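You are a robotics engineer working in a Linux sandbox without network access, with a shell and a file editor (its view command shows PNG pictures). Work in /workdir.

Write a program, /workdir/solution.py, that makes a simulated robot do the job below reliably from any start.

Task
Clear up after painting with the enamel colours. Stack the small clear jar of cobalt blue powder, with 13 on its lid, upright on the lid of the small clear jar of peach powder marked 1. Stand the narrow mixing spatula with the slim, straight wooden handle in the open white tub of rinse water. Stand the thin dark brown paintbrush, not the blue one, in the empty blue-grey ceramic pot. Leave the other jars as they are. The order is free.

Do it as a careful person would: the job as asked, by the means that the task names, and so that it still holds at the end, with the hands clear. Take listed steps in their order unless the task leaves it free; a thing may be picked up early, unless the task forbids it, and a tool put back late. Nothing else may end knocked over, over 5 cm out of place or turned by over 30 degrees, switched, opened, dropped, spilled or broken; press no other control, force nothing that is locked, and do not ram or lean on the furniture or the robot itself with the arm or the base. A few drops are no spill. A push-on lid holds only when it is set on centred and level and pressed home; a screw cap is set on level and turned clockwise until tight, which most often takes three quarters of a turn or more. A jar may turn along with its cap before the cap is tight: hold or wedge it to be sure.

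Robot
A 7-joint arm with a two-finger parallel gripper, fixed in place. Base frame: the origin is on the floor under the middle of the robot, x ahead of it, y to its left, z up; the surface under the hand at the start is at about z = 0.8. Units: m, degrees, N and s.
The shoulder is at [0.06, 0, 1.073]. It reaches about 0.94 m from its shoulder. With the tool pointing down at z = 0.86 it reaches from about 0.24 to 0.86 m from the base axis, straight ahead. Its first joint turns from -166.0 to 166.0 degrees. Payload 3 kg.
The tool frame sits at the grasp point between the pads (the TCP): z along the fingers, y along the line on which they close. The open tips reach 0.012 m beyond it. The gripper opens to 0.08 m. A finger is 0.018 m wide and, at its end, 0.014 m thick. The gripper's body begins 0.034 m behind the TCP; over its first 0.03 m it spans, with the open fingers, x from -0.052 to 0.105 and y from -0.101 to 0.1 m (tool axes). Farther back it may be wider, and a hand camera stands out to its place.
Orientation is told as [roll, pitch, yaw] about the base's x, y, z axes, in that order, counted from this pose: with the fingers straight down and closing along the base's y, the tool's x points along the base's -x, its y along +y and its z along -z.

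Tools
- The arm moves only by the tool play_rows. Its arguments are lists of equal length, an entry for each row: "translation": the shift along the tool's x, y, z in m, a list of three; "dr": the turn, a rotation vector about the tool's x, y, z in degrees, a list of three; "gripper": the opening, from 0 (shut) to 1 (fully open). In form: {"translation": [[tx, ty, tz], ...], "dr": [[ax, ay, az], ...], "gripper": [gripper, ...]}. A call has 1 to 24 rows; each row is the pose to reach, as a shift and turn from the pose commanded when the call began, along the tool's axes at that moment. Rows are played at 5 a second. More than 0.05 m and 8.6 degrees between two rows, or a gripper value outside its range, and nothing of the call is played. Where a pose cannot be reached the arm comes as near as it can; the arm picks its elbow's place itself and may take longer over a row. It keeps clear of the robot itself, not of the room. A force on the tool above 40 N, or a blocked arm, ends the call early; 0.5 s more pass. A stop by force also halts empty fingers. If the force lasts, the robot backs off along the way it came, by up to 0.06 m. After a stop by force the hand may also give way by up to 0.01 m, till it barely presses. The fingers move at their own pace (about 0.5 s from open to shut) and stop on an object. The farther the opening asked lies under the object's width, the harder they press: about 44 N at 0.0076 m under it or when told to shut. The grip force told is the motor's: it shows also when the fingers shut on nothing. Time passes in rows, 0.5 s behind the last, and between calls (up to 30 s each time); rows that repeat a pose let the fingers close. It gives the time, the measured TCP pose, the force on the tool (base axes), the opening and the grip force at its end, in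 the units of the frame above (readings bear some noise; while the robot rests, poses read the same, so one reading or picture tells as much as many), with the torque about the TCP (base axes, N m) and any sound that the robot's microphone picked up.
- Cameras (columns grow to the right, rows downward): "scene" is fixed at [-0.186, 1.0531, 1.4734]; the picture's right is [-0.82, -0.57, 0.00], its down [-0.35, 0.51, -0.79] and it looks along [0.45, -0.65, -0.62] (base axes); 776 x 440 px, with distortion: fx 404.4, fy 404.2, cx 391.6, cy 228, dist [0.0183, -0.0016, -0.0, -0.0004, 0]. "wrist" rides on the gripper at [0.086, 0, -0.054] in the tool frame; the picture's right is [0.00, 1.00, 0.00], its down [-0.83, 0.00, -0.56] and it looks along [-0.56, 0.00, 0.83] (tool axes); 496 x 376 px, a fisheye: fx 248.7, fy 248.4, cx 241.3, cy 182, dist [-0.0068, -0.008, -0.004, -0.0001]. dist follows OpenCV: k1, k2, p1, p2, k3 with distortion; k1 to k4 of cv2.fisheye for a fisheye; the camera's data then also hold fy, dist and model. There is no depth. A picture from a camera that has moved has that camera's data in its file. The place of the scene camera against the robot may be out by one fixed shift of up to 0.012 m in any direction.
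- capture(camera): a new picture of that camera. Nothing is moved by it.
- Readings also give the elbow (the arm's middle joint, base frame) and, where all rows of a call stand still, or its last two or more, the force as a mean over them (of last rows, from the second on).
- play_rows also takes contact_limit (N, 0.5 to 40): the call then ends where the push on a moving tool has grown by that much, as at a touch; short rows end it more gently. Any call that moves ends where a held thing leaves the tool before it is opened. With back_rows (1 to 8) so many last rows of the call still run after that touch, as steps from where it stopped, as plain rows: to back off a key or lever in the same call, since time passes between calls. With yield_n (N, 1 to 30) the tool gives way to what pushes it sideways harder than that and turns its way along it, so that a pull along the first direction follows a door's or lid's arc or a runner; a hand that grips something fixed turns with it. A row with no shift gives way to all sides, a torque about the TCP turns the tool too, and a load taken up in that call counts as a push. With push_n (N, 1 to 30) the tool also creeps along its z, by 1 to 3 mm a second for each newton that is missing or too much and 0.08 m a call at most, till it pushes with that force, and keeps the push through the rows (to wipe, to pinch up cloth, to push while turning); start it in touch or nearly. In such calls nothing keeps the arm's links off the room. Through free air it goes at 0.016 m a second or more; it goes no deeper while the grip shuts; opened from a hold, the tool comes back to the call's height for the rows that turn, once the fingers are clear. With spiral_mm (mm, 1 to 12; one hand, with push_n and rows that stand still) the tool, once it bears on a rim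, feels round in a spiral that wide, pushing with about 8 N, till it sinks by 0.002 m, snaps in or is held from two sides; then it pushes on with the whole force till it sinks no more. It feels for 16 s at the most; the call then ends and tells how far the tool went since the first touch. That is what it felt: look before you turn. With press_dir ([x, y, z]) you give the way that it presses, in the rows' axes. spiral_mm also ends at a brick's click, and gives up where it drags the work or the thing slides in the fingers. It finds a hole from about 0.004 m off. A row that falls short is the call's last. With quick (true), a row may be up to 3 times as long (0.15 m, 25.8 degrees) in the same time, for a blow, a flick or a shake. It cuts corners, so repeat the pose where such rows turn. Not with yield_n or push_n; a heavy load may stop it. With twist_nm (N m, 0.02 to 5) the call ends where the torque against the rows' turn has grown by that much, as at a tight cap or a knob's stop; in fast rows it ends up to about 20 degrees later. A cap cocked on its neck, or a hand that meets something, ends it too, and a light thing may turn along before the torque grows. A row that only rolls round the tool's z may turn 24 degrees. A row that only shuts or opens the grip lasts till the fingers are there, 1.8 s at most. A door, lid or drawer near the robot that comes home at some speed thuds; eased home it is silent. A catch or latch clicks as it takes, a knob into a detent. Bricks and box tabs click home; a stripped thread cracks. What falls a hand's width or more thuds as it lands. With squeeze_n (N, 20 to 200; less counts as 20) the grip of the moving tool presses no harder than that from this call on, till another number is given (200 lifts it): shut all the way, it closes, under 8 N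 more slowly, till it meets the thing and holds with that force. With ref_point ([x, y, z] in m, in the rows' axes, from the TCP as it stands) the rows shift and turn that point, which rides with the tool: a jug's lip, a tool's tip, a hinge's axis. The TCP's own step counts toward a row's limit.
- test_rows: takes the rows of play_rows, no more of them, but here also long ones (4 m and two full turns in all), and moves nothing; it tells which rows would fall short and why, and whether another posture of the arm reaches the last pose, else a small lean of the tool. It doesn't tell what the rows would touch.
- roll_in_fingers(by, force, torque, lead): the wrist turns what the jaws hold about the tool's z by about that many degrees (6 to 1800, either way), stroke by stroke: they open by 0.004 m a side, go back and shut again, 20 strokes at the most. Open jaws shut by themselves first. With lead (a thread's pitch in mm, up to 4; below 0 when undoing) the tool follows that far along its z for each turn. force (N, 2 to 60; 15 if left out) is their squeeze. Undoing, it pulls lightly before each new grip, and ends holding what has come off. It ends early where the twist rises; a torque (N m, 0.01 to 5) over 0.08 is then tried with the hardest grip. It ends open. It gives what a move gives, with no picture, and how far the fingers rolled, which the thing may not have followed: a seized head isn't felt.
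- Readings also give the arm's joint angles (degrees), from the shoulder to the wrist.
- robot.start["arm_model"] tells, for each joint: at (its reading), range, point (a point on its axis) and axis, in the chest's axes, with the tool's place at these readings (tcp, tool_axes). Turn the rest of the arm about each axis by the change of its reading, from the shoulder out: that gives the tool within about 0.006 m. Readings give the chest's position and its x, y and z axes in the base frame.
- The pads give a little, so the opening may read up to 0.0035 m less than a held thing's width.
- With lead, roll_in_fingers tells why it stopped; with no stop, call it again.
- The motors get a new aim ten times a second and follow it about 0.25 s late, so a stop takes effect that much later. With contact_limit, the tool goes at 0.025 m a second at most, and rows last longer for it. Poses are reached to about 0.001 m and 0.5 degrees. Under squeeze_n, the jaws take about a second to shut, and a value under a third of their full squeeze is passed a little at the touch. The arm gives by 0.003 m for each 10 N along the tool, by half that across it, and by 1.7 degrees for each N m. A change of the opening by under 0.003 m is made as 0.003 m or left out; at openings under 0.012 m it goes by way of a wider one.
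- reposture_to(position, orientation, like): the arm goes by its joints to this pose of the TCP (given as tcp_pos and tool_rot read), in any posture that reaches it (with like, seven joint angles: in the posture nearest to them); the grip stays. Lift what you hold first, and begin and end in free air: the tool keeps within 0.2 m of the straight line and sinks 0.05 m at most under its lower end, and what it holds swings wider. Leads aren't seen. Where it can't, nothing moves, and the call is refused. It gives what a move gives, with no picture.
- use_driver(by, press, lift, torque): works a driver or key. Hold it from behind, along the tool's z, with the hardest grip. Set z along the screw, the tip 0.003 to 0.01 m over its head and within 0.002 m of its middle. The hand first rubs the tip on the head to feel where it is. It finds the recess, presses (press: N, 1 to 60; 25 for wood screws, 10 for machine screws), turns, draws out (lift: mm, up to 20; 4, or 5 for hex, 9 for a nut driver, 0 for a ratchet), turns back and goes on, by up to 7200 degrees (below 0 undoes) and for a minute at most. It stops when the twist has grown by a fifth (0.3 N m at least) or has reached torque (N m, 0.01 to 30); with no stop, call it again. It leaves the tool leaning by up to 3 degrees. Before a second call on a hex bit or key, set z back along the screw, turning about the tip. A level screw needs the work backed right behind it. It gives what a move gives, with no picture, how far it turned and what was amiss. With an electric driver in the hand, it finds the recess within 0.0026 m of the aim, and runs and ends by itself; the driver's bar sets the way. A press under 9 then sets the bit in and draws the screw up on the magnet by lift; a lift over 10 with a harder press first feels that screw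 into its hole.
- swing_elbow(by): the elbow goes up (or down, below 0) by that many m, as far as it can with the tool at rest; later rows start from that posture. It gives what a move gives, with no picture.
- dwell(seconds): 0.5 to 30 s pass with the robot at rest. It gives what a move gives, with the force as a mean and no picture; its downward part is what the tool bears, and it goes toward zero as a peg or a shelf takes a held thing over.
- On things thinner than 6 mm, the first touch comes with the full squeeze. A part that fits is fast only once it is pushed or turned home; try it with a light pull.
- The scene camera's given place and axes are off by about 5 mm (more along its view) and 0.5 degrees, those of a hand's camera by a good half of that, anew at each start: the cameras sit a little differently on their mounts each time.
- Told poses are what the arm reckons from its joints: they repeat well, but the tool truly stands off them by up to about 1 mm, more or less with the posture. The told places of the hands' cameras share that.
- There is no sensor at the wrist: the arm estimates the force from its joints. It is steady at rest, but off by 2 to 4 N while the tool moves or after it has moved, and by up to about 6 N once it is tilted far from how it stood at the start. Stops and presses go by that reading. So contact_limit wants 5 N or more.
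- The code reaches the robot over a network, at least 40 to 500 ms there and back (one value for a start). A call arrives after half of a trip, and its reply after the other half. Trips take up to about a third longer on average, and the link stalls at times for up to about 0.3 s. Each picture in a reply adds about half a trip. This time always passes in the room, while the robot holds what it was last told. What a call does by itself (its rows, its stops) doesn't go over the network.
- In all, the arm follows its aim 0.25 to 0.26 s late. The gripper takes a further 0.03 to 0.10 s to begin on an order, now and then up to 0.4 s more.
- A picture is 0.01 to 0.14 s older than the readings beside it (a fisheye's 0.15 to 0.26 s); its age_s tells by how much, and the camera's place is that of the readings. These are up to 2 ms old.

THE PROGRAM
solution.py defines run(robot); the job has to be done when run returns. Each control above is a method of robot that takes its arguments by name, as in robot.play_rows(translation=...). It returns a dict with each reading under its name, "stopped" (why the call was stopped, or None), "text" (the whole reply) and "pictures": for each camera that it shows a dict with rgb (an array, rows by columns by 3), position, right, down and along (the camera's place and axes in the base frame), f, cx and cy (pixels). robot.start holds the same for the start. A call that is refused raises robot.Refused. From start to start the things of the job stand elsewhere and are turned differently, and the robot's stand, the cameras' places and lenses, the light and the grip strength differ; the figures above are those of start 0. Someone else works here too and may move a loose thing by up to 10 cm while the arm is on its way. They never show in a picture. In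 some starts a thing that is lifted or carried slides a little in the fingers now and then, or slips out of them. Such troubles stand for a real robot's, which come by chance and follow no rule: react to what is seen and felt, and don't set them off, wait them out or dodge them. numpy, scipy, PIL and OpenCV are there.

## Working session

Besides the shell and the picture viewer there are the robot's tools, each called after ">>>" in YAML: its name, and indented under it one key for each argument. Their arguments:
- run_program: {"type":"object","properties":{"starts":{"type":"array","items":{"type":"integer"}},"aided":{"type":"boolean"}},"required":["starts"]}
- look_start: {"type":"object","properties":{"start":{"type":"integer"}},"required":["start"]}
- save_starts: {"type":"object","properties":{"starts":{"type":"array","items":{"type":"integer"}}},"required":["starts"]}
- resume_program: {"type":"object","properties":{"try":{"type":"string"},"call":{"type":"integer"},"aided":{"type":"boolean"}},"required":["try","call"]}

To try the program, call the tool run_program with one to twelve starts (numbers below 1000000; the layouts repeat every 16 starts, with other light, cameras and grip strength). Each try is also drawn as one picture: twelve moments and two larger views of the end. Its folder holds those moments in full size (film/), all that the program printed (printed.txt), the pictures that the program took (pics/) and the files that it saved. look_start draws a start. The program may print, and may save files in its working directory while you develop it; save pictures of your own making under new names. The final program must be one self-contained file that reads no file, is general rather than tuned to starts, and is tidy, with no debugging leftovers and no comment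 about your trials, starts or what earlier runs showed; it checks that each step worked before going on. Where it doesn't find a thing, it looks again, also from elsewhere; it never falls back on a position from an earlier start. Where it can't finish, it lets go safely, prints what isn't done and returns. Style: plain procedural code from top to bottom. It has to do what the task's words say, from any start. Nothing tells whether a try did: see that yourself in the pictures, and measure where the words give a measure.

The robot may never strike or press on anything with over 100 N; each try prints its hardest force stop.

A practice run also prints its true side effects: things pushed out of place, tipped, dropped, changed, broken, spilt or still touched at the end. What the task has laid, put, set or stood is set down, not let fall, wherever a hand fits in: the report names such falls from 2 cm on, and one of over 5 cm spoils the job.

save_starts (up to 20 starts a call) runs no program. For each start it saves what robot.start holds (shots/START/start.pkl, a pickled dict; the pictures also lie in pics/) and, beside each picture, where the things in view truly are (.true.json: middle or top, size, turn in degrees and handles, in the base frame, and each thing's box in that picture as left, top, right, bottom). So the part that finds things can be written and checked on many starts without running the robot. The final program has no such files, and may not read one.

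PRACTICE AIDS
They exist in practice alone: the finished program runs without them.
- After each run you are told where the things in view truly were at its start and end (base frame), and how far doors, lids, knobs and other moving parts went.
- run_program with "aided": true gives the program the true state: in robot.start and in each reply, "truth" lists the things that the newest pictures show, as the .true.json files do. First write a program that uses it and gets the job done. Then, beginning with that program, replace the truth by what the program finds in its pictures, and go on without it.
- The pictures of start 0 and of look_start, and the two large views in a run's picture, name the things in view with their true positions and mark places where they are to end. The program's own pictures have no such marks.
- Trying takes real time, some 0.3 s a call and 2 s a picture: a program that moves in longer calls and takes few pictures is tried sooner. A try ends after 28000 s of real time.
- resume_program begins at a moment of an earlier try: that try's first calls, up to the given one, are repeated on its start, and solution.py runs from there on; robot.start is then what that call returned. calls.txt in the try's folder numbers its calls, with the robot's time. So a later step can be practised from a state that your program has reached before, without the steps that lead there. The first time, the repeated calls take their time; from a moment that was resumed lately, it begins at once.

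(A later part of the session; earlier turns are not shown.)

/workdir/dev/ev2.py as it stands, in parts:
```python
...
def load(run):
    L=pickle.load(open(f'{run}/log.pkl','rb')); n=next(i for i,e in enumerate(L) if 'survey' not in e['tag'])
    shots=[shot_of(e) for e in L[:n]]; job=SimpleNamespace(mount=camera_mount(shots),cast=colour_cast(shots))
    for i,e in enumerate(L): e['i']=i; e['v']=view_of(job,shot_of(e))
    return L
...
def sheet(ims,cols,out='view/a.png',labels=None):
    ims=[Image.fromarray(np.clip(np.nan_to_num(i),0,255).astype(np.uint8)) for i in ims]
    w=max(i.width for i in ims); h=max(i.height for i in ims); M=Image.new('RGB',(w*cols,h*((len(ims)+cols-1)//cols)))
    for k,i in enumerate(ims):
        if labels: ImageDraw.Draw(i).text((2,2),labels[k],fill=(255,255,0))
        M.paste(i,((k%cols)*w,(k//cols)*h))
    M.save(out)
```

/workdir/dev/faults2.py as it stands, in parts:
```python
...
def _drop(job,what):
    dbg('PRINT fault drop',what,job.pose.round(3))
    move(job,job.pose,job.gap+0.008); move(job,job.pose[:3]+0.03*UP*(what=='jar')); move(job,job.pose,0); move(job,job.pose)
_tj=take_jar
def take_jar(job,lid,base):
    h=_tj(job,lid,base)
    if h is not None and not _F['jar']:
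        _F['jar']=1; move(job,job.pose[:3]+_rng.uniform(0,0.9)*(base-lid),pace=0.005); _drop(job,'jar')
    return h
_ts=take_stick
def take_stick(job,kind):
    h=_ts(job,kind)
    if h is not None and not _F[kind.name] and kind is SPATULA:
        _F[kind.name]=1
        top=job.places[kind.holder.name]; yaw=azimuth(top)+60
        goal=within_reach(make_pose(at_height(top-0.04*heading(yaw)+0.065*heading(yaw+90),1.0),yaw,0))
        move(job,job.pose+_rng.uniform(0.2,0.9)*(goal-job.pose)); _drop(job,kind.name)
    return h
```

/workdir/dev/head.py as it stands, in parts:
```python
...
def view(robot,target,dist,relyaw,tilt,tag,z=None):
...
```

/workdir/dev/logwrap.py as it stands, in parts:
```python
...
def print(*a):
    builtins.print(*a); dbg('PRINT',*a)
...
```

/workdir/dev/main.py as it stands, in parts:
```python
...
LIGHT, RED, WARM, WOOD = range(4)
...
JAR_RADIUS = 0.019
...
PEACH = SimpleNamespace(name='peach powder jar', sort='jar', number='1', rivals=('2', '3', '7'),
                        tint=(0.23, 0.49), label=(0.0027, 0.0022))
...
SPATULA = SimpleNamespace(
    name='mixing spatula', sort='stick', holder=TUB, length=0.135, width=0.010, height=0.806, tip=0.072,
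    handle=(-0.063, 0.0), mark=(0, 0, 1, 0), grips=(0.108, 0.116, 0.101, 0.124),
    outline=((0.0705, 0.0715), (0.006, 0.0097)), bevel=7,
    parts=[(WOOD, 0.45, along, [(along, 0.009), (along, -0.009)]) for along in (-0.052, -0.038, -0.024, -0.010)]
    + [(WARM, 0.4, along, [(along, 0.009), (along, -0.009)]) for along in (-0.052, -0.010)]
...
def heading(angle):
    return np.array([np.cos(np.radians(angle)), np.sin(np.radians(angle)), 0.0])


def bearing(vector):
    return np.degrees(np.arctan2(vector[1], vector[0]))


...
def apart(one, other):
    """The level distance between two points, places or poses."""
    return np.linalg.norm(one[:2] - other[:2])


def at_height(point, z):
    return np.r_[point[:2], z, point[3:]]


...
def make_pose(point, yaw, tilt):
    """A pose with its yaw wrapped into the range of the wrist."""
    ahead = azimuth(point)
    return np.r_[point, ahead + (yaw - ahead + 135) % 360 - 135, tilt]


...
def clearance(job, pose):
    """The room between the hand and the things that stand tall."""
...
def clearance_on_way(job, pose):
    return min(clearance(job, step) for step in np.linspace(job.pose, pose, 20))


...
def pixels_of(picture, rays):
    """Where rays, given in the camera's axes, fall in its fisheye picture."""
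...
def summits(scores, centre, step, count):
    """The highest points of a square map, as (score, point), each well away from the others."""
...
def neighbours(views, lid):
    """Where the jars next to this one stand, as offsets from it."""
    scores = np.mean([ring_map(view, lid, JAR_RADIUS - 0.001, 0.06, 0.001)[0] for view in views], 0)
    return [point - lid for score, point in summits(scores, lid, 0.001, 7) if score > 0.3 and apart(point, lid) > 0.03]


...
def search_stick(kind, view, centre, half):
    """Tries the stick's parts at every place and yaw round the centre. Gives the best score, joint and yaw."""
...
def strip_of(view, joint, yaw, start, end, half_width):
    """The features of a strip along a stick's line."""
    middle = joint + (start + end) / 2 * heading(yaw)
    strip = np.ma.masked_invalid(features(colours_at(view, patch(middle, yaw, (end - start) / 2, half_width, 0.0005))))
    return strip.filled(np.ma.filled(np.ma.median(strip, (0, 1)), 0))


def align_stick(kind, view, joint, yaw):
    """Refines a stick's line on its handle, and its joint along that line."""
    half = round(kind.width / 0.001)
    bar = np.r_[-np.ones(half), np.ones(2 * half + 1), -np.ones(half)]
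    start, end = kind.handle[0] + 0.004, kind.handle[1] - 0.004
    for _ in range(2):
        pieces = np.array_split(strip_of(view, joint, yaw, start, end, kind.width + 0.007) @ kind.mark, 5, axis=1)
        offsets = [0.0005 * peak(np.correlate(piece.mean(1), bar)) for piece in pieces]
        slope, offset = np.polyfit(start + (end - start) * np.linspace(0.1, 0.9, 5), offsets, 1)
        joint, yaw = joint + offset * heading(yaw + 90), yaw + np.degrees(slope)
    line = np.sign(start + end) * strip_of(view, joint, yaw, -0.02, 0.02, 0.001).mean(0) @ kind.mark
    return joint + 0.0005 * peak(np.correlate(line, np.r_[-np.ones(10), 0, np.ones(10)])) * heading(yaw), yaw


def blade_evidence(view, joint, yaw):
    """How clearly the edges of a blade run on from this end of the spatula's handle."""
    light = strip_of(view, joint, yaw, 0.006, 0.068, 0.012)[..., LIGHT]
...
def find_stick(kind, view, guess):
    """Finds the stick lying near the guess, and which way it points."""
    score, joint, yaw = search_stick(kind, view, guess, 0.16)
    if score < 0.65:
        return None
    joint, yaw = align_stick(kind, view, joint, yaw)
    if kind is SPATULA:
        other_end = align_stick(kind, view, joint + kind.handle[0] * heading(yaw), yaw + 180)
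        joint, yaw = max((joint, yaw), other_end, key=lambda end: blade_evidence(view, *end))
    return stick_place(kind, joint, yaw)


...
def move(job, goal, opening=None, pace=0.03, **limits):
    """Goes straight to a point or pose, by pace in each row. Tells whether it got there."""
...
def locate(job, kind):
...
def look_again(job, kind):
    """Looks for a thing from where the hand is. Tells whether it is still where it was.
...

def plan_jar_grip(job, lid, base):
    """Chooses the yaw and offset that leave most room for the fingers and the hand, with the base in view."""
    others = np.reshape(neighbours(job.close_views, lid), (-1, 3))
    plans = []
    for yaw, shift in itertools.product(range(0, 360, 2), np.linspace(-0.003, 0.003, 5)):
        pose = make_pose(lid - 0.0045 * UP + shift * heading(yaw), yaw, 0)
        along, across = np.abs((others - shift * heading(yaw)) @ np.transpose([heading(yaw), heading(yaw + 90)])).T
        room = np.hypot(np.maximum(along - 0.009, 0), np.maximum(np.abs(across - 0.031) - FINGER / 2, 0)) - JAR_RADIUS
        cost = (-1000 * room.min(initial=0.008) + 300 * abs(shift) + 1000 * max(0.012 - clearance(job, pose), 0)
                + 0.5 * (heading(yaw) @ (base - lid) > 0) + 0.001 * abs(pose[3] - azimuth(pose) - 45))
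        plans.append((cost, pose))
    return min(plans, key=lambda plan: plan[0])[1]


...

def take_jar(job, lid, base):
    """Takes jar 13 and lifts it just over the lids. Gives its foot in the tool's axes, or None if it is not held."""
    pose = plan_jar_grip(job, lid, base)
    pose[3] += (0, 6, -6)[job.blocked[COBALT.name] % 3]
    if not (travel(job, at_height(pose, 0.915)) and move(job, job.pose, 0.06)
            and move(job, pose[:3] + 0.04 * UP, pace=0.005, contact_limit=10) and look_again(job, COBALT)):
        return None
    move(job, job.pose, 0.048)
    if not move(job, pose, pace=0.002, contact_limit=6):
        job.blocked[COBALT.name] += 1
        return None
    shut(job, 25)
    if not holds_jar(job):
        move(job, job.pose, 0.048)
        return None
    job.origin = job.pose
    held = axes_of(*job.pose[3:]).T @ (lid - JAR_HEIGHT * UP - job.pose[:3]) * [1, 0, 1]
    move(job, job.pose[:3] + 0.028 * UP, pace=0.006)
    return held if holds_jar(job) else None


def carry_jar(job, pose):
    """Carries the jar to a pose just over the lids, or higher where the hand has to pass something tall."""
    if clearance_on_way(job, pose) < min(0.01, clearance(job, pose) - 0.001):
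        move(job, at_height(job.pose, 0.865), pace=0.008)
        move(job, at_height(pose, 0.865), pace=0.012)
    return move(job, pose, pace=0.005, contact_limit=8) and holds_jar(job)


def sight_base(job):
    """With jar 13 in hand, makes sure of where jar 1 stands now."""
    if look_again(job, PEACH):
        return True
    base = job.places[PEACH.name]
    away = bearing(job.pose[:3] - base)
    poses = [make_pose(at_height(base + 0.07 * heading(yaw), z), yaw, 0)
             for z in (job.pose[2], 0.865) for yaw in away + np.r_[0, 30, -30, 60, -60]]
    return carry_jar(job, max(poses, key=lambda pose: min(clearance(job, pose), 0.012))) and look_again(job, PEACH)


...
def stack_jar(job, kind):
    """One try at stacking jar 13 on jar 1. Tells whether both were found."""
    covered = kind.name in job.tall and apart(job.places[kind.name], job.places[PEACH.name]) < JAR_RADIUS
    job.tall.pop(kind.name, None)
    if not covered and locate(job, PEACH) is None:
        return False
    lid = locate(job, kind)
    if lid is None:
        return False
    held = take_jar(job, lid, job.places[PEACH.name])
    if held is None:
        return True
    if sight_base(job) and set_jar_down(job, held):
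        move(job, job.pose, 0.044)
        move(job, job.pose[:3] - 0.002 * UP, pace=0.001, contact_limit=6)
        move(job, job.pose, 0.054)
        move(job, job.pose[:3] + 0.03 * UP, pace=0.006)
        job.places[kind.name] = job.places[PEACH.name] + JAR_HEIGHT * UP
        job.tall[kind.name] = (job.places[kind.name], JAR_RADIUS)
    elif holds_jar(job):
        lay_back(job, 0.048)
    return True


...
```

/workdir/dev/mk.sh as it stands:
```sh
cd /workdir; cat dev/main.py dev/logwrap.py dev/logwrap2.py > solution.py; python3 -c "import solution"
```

```bash
cd /workdir && cat > dev/t11.py <<'E'
import sys; sys.path.insert(0,'dev')
from ev2 import *
L=load('runs/021_start131'); ims=[];lab=[]
T=np.array([0.497,0.22,0.823])
for e in L:
    t=e['known'].get('mixing spatula')
    if t is None or abs(t['centre'][2]-0.823)>0.002: continue
    v=e['v']; px=pixels_of(v,((T-v['at'])@v['axes'])[None])[0]
    if not(60<px[0]<440 and 40<px[1]<260) or not any(f[0]=='mixing spatula' for f in e.get('finds',[])): continue
    out=[]
    for h in (0.806,0.826):
        k=SimpleNamespace(**{**vars(SPATULA),'height':h})
        s,j,y=search_stick(k,v,T,0.16); j,y=align_stick(k,v,j,y)
        w=np.percentile(strip_of(v,j,y,-0.058,-0.005,0.0035)[...,WOOD],20)
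        out.append(f"{s:.2f} w{w:.2f} {np.round(j,3)} {y:.0f}")
    print(e['i'],np.round(v['at'],2),*out,sep=' | '); ims.append(e['pic']['rgb']); lab.append(str(e['i']))
sheet(ims[:6],3,labels=lab)
E
python3 dev/t11.py
```

```text
149 | [0.28 0.32 1.09] | 0.22 w0.00 [0.476 0.184 0.806] 92 | 0.25 w0.00 [0.461 0.195 0.826] 92
150 | [0.33 0.28 1.09] | 0.30 w0.00 [0.489 0.142 0.806] 296 | 0.33 w0.00 [0.476 0.152 0.826] 295
176 | [0.28 0.32 1.09] | 0.23 w0.00 [0.476 0.185 0.806] 92 | 0.24 w0.00 [0.464 0.139 0.826] 277
177 | [0.33 0.28 1.09] | 0.32 w0.00 [0.465 0.191 0.806] 115 | 0.33 w0.00 [0.455 0.197 0.826] 115
189 | [0.28 0.32 1.09] | 0.20 w0.00 [0.476 0.185 0.806] 91 | 0.23 w0.00 [0.461 0.196 0.826] 92
190 | [0.33 0.28 1.09] | 0.32 w0.00 [0.488 0.142 0.806] 294 | 0.34 w0.00 [0.456 0.197 0.826] 115
229 | [0.28 0.32 1.09] | 0.22 w0.00 [0.476 0.185 0.806] 91 | 0.23 w0.00 [0.462 0.195 0.826] 92
230 | [0.33 0.28 1.09] | 0.31 w0.00 [0.465 0.191 0.806] 115 | 0.31 w0.00 [0.455 0.197 0.826] 117
```

View /workdir/view/a.png

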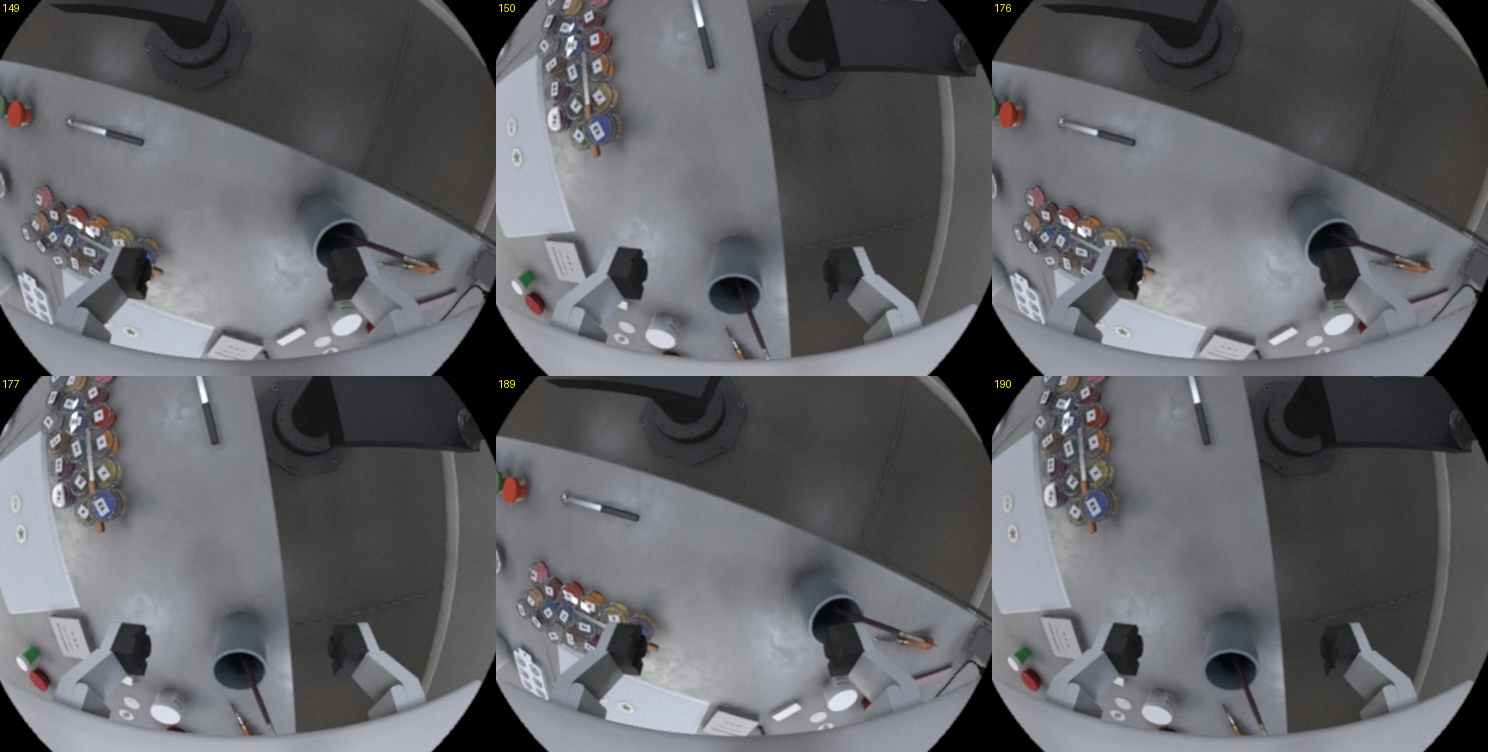

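```bash
cd /workdir && cat > dev/t11.py <<'E'
import sys; sys.path.insert(0,'dev')
from ev2 import *
L=load('runs/021_start131'); ims=[];lab=[]
T=np.array([0.497,0.22,0.823])
for e in L[22:118]:
    v=e['v']; px=pixels_of(v,((T-v['at'])@v['axes'])[None])[0]
    if not(60<px[0]<440 and 40<px[1]<280): continue
    out=[]
    for h in (0.806,0.826):
        k=SimpleNamespace(**{**vars(SPATULA),'height':h})
        s,j,y=search_stick(k,v,T,0.16); j,y=align_stick(k,v,j,y)
        w=np.percentile(strip_of(v,j,y,-0.058,-0.005,0.0035)[...,WOOD],20)
        out.append(f"{s:.2f} w{w:.2f} {np.round(j,3)} {y:.0f}")
    print(e['i'],e['tag'][-28:],np.round(v['at'],2),*out,sep=' | ')
    if e['i'] in (37,107,108,109,110,36): ims.append(e['pic']['rgb']); lab.append(str(e['i']))
sheet(ims[:6],3,labels=lab)
E
python3 dev/t11.py
```

```text
24 | 636/close_in:606/look_at:582 | [0.28 0.32 1.04] | 0.85 w0.68 [0.456 0.393 0.806] 350 | 0.86 w0.62 [0.441 0.387 0.826] 350
26 | ake_stick:688/look_again:650 | [0.36 0.39 1.01] | 0.91 w0.96 [0.457 0.394 0.806] 350 | 0.90 w0.94 [0.447 0.394 0.826] 350
27 | ake_stick:972/take_stick:690 | [0.36 0.39 1.01] | 0.91 w0.96 [0.393 0.405 0.806] 170 | 0.90 w0.94 [0.447 0.394 0.826] 350
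36 | 636/close_in:606/look_at:582 | [0.28 0.32 1.04] | 0.07 w0.00 [0.463 0.085 0.806] 109 | 0.05 w0.00 [0.447 0.105 0.826] 111
37 | 636/close_in:606/look_at:582 | [0.33 0.28 1.04] | 0.88 w0.81 [0.519 0.217 0.806] 272 | 0.89 w0.79 [0.503 0.223 0.826] 272
89 | 636/close_in:606/look_at:582 | [0.28 0.32 1.04] | 0.11 w0.00 [0.481 0.099 0.806] 279 | 0.06 w0.00 [0.448 0.105 0.826] 111
90 | 636/close_in:606/look_at:582 | [0.33 0.28 1.04] | 0.88 w0.85 [0.519 0.218 0.806] 272 | 0.89 w0.83 [0.503 0.223 0.826] 272
99 | 636/close_in:606/look_at:582 | [0.28 0.32 1.04] | 0.09 w0.00 [0.48  0.101 0.806] 282 | 0.05 w0.00 [0.47  0.055 0.826] 299
100 | 636/close_in:606/look_at:582 | [0.33 0.28 1.04] | 0.88 w0.84 [0.519 0.218 0.806] 272 | 0.89 w0.81 [0.502 0.223 0.826] 272
107 | 636/close_in:606/look_at:582 | [0.44 0.26 0.99] | 0.90 w0.71 [0.511 0.219 0.806] 272 | 0.91 w0.70 [0.501 0.287 0.826] 92
108 | 636/close_in:606/look_at:582 | [0.47 0.23 0.99] | 0.91 w0.61 [0.508 0.222 0.806] 272 | 0.92 w0.61 [0.504 0.223 0.826] 272
109 | 636/close_in:606/look_at:582 | [0.52 0.26 0.99] | 0.88 w0.55 [0.499 0.292 0.806] 92 | 0.90 w0.56 [0.501 0.288 0.826] 92
110 | 636/close_in:606/look_at:582 | [0.54 0.24 0.99] | 0.90 w0.54 [0.497 0.294 0.806] 91 | 0.91 w0.54 [0.502 0.287 0.826] 91
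111 | /take_jar:843/look_again:650 | [0.51 0.2  0.91] | 0.84 w0.84 [0.5   0.311 0.806] 92 | 0.90 w0.80 [0.503 0.223 0.826] 271
112 | ight_base:869/look_again:650 | [0.5  0.2  0.93] | 0.84 w0.91 [0.496 0.227 0.806] 271 | 0.88 w0.90 [0.497 0.222 0.826] 271
113 | 636/close_in:606/look_at:582 | [0.45 0.26 0.99] | 0.90 w0.89 [0.501 0.291 0.806] 91 | 0.89 w0.89 [0.496 0.223 0.826] 271
114 | 636/close_in:606/look_at:582 | [0.47 0.23 0.99] | 0.89 w0.91 [0.499 0.294 0.806] 91 | 0.89 w0.90 [0.495 0.287 0.826] 91
115 | 636/close_in:606/look_at:582 | [0.53 0.26 0.99] | 0.87 w0.94 [0.492 0.29  0.806] 91 | 0.86 w0.94 [0.496 0.287 0.826] 91
116 | 636/close_in:606/look_at:582 | [0.54 0.24 0.99] | 0.88 w0.88 [0.491 0.293 0.806] 92 | 0.88 w0.88 [0.497 0.287 0.826] 92
117 | /take_jar:843/look_again:650 | [0.51 0.2  0.91] | 0.80 w0.86 [0.495 0.228 0.806] 271 | 0.88 w0.71 [0.496 0.287 0.826] 91
```

View /workdir/view/a.png

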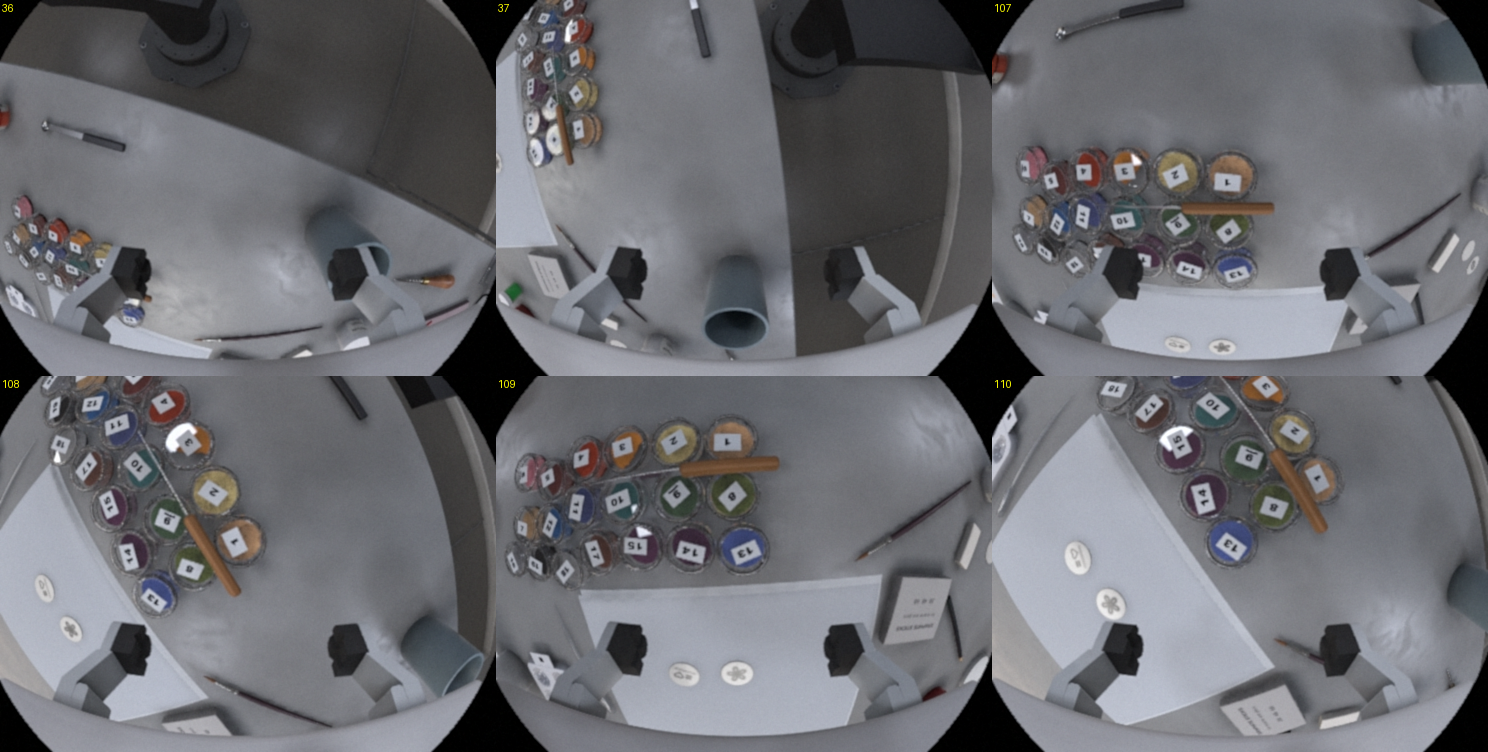

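```bash
cd /workdir && for d in runs/00[5-9]* runs/01[0-6]*; do [ -f $d/log.txt ] || continue; n=$(grep -cE "left the|slipp|thud|no longer" $d/log.txt); [ $n -gt 0 ] && { echo "== $d"; grep -B1 -E "left the|slipp|thud|no longer" $d/log.txt | cut -c1-220 | head -8; }; done; ls -d runs/00[5-9]* runs/01[0-6]* | wc -l; grep -h '!!' runs/01[0-6]*/log.txt | sed 's/[0-9.]\+/N/g' | cut -c1-100 | sort | uniq -c | sort -rn | head
```

```text
== runs/007_start32
 93.4 play_ stand:159/move:76 p[0.1574 0.4348 0.8297] r[ -0 15 133.] g0.0000/30 f[ 3 -1 -2.] q[ 88 14 -8 141 -18 35 -38.]
   !! stopped in row 2: the held thing left the tool; the commanded pose is now the measured one ['stopped in row 2: the held thing left the tool; the commanded pose is now the measured one']
--
 128.5 play_ stand:159/move:76 p[0.1575 0.437 0.8313] r[ 0 15 133.] g0.0000/33 f[ 2 0 -1.] q[ 87 14 -7 141 -17 36 -38.]
   !! stopped in row 2: the held thing left the tool; the commanded pose is now the measured one ['stopped in row 2: the held thing left the tool; the commanded pose is now the measured one']
== runs/008_start36
 218.7 play_ stand:166 p[0.6008 0.5047 0.9119] r[ -0 15 -63.] g0.0000/24 f[ 0 -1 0.] q[37 42 5 81 14 54 95.]
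   !! stopped in row 5: the held thing left the tool; the commanded pose is now the measured one ['stopped in row 5: the held thing left the tool; the commanded pose is now the measured one']
== runs/008_start40
 207.8 play_ stand:166 p[0.1033 0.7467 0.9173] r[ 0 15 -18.] g0.0000/15 f[0 0 1.] q[80 44 5 78 13 56 94.]
   !! stopped in row 5: the held thing left the tool; the commanded pose is now the measured one ['stopped in row 5: the held thing left the tool; the commanded pose is now the measured one']
== runs/008_start41
 77.1 play_ stand:164 p[0.3698 0.1881 0.8312] r[ 0 15 88.] g0.0000/21 f[ 1 -2 1.] q[ 63  4 -28 156 -20 30 -36.]
   !! stopped in row 2: the held thing left the tool; the commanded pose is now the measured one ['stopped in row 2: the held thing left the tool; the commanded pose is now the measured one']
--
 172.9 play_ stand:164 p[0.368 0.1891 0.8316] r[ 0 15 88.] g0.0000/21 f[ 2 -1 -3.] q[ 68  4 -34 157 -19 30 -36.]
   !! stopped in row 2: the held thing left the tool; the commanded pose is now the measured one ['stopped in row 2: the held thing left the tool; the commanded pose is now the measured one']
== runs/008_start46
 62.3 play_ stand:164 p[0.1288 0.3943 0.8304] r[ 0 15 133.] g0.0000/32 f[-1 0 -3.] q[ 97  9 -14 149 -17 33 -35.]
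   !! stopped in row 2: the held thing left the tool; the commanded pose is now the measured one ['stopped in row 2: the held thing left the tool; the commanded pose is now the measured one']
== runs/010_start53
 318.0 play_ stand_stick:705/take_stick:649 p[0.6508 0.4045 0.921 ] r[ 0 15 -63.] g0.0000/26 f[-0 1 2.] q[25 38 8 86 12 55 87.]
   !! stopped in row 5: the held thing left the tool; the commanded pose is now the measured one ['stopped in row 5: the held thing left the tool; the commanded pose is now the measured one']
--
 386.7 play_ stand_stick:711 p[0.4534 0.5245 0.914 ] r[ 0 -60 113.] g0.0399/0 f[-0 -0 2.] q[ -2  41  52 114  56  32 -123.]
   !! None ['heard: thud']
== runs/015_start74
 349.7 play_ stand_stick:774/insert_stick:751 p[0.0686 0.6703 1.0421] r[ 0 -61 168.] g0.0000/27 f[-2 -1 -2.] q[ 43  32  40  98  47  65 -113.]
   !! stopped in row 5: the held thing left the tool; the commanded pose is now the measured one ['stopped in row 5: the held thing left the tool; the commanded pose is now the measured one']
== runs/015_start78
 336.2 play_ stand_stick:770/take_stick:699 p[0.1377 0.7106 0.8919] r[ -0 15 -18.] g0.0000/34 f[-1 -1 -1.] q[74 40 9 88 12 51 91.]
   !! stopped in row 4: the held thing left the tool; the commanded pose is now the measured one ['stopped in row 4: the held thing left the tool; the commanded pose is now the measured one']
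== runs/016_start90
 332.6 play_ stand_stick:778/take_stick:707 p[0.1558 0.7672 0.9519] r[ 0 15 -10.] g0.0000/20 f[ 0 3 -1.] q[77 51 4 60 13 70 85.]
   !! stopped in row 7: the held thing left the tool; the commanded pose is now the measured one ['stopped in row 7: the held thing left the tool; the commanded pose is now the measured one']
75
    213    !! stopped in row N: the force on the tool changed by as much as was asked; the commanded pose no
      4    !! stopped in row N: the held thing left the tool; the commanded pose is now the measured one ['s
      1    !! stopped in row N: the force on the tool passed its limit at N N (the readings are from after t
      1    !! None ['heard: thud']
```

```bash
cd /workdir && python3 - <<'E'
s=open('dev/main.py').read()
def rep(a,b):
    global s
    assert s.count(a)==1,a
    s=s.replace(a,b)
rep("""    if kind is SPATULA:
        other_end = align_stick""","""    if kind is SPATULA:
        if np.percentile(strip_of(view, joint, yaw, -0.058, -0.005, 0.0035)[..., WOOD], 20) < 0.35:
            return None
        other_end = align_stick""")
rep('''    """Finds the stick lying near the guess, and which way it points."""
''','''    """Finds the stick lying near the guess, and which way it points. The spatula must show wood across its handle."""
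''')
rep('''def plan_jar_grip(job, lid, base):
    """Chooses the yaw and offset that leave most room for the fingers and the hand, with the base in view."""
    others = np.reshape(neighbours(job.close_views, lid), (-1, 3))
''','''def plan_jar_grip(job, lid, others):
    """Chooses the yaw and offset that leave most room for the fingers and the hand, with jar 1 in view."""
    base = job.places[PEACH.name]
''')
rep('''    return [point - lid for score, point in summits(scores, lid, 0.001, 7) if score > 0.3 and apart(point, lid) > 0.03]
''','''    points = [point for score, point in summits(scores, lid, 0.001, 7) if score > 0.3 and apart(point, lid) > 0.03]
    return np.reshape(points, (-1, 3)) - lid
''')
rep('''def take_jar(job, lid, base):''','''def take_jar(job, lid, others):''')
rep('''    pose = plan_jar_grip(job, lid, base)
''','''    pose = plan_jar_grip(job, lid, others)
''')
rep('''    if clearance_on_way(job, pose) < min(0.01, clearance(job, pose) - 0.001):
        move(job, at_height(job.pose, 0.865), pace=0.008)
        move(job, at_height(pose, 0.865), pace=0.012)
    return move''','''    if clearance_on_way(job, pose) < min(0.01, clearance(job, pose) - 0.001):
        if not (move(job, at_height(job.pose, 0.865), pace=0.008) and move(job, at_height(pose, 0.865), pace=0.012)):
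            return False
    return move''')
rep('''    if look_again(job, PEACH):
        return True
    base = job.places[PEACH.name]
    away = bearing(job.pose[:3] - base)
    poses = [make_pose(at_height(base + 0.07 * heading(yaw), z), yaw, 0)
             for z in (job.pose[2], 0.865) for yaw in away + np.r_[0, 30, -30, 60, -60]]
    return carry_jar(job, max(poses, key=lambda pose: min(clearance(job, pose), 0.012))) and look_again(job, PEACH)
''','''    for _ in range(2):
        if look_again(job, PEACH):
            return True
        base = job.places[PEACH.name]
        away = bearing(job.pose[:3] - base)
        poses = [make_pose(at_height(base + 0.07 * heading(yaw), z), yaw, 0)
                 for z in (job.pose[2], 0.865) for yaw in away + np.r_[0, 30, -30, 60, -60]]
        if not carry_jar(job, max(poses, key=lambda pose: min(clearance(job, pose), 0.012))):
            return False
    return look_again(job, PEACH)
''')
rep('''    covered = kind.name in job.tall and apart(job.places[kind.name], job.places[PEACH.name]) < JAR_RADIUS
    job.tall.pop(kind.name, None)
    if not covered and locate(job, PEACH) is None:
        return False
    lid = locate(job, kind)
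    if lid is None:
        return False
    held = take_jar(job, lid, job.places[PEACH.name])
''','''    job.tall.pop(kind.name, None)
    lid = locate(job, kind)
    if lid is None:
        return False
    others = neighbours(job.close_views, lid)
    covers_base = PEACH.name in job.places and apart(lid, job.places[PEACH.name]) < 1.7 * JAR_RADIUS
    if not covers_base and locate(job, PEACH) is None:
        return False
    held = take_jar(job, lid, others)
''')
open('dev/main.py','w').write(s)
f=open('dev/faults2.py').read()
f=f.replace("""def take_jar(job,lid,base):
    h=_tj(job,lid,base)""","""def take_jar(job,lid,others):
    h=_tj(job,lid,others); base=job.places[PEACH.name]""")
f=f.replace("_drop(job,'jar')\n","_drop(job,'jar'); return None\n")
f=f.replace("_drop(job,kind.name)\n","_drop(job,kind.name)\n        job.places[kind.name]=np.tile(at_height(job.point,kind.height),2); return None\n")
open('dev/faults2.py','w').write(f)
E
awk 'length>120' dev/main.py; cat dev/faults2.py; cat dev/main.py dev/faults2.py dev/logwrap.py dev/logwrap2.py > solution.py; python3 -c "import solution"
```

```text
_F=Counter(); _rng=np.random.default_rng()
def _drop(job,what):
    dbg('PRINT fault drop',what,job.pose.round(3))
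    move(job,job.pose,job.gap+0.008); move(job,job.pose[:3]+0.03*UP*(what=='jar')); move(job,job.pose,0); move(job,job.pose)
_tj=take_jar
def take_jar(job,lid,others):
    h=_tj(job,lid,others); base=job.places[PEACH.name]
    if h is not None and not _F['jar']:
        _F['jar']=1; move(job,job.pose[:3]+_rng.uniform(0,0.9)*(base-lid),pace=0.005); _drop(job,'jar'); return None
    return h
_ts=take_stick
def take_stick(job,kind):
    h=_ts(job,kind)
    if h is not None and not _F[kind.name] and kind is SPATULA:
        _F[kind.name]=1
        top=job.places[kind.holder.name]; yaw=azimuth(top)+60
        goal=within_reach(make_pose(at_height(top-0.04*heading(yaw)+0.065*heading(yaw+90),1.0),yaw,0))
        move(job,job.pose+_rng.uniform(0.2,0.9)*(goal-job.pose)); _drop(job,kind.name)
        job.places[kind.name]=np.tile(at_height(job.point,kind.height),2); return None
    return h
```

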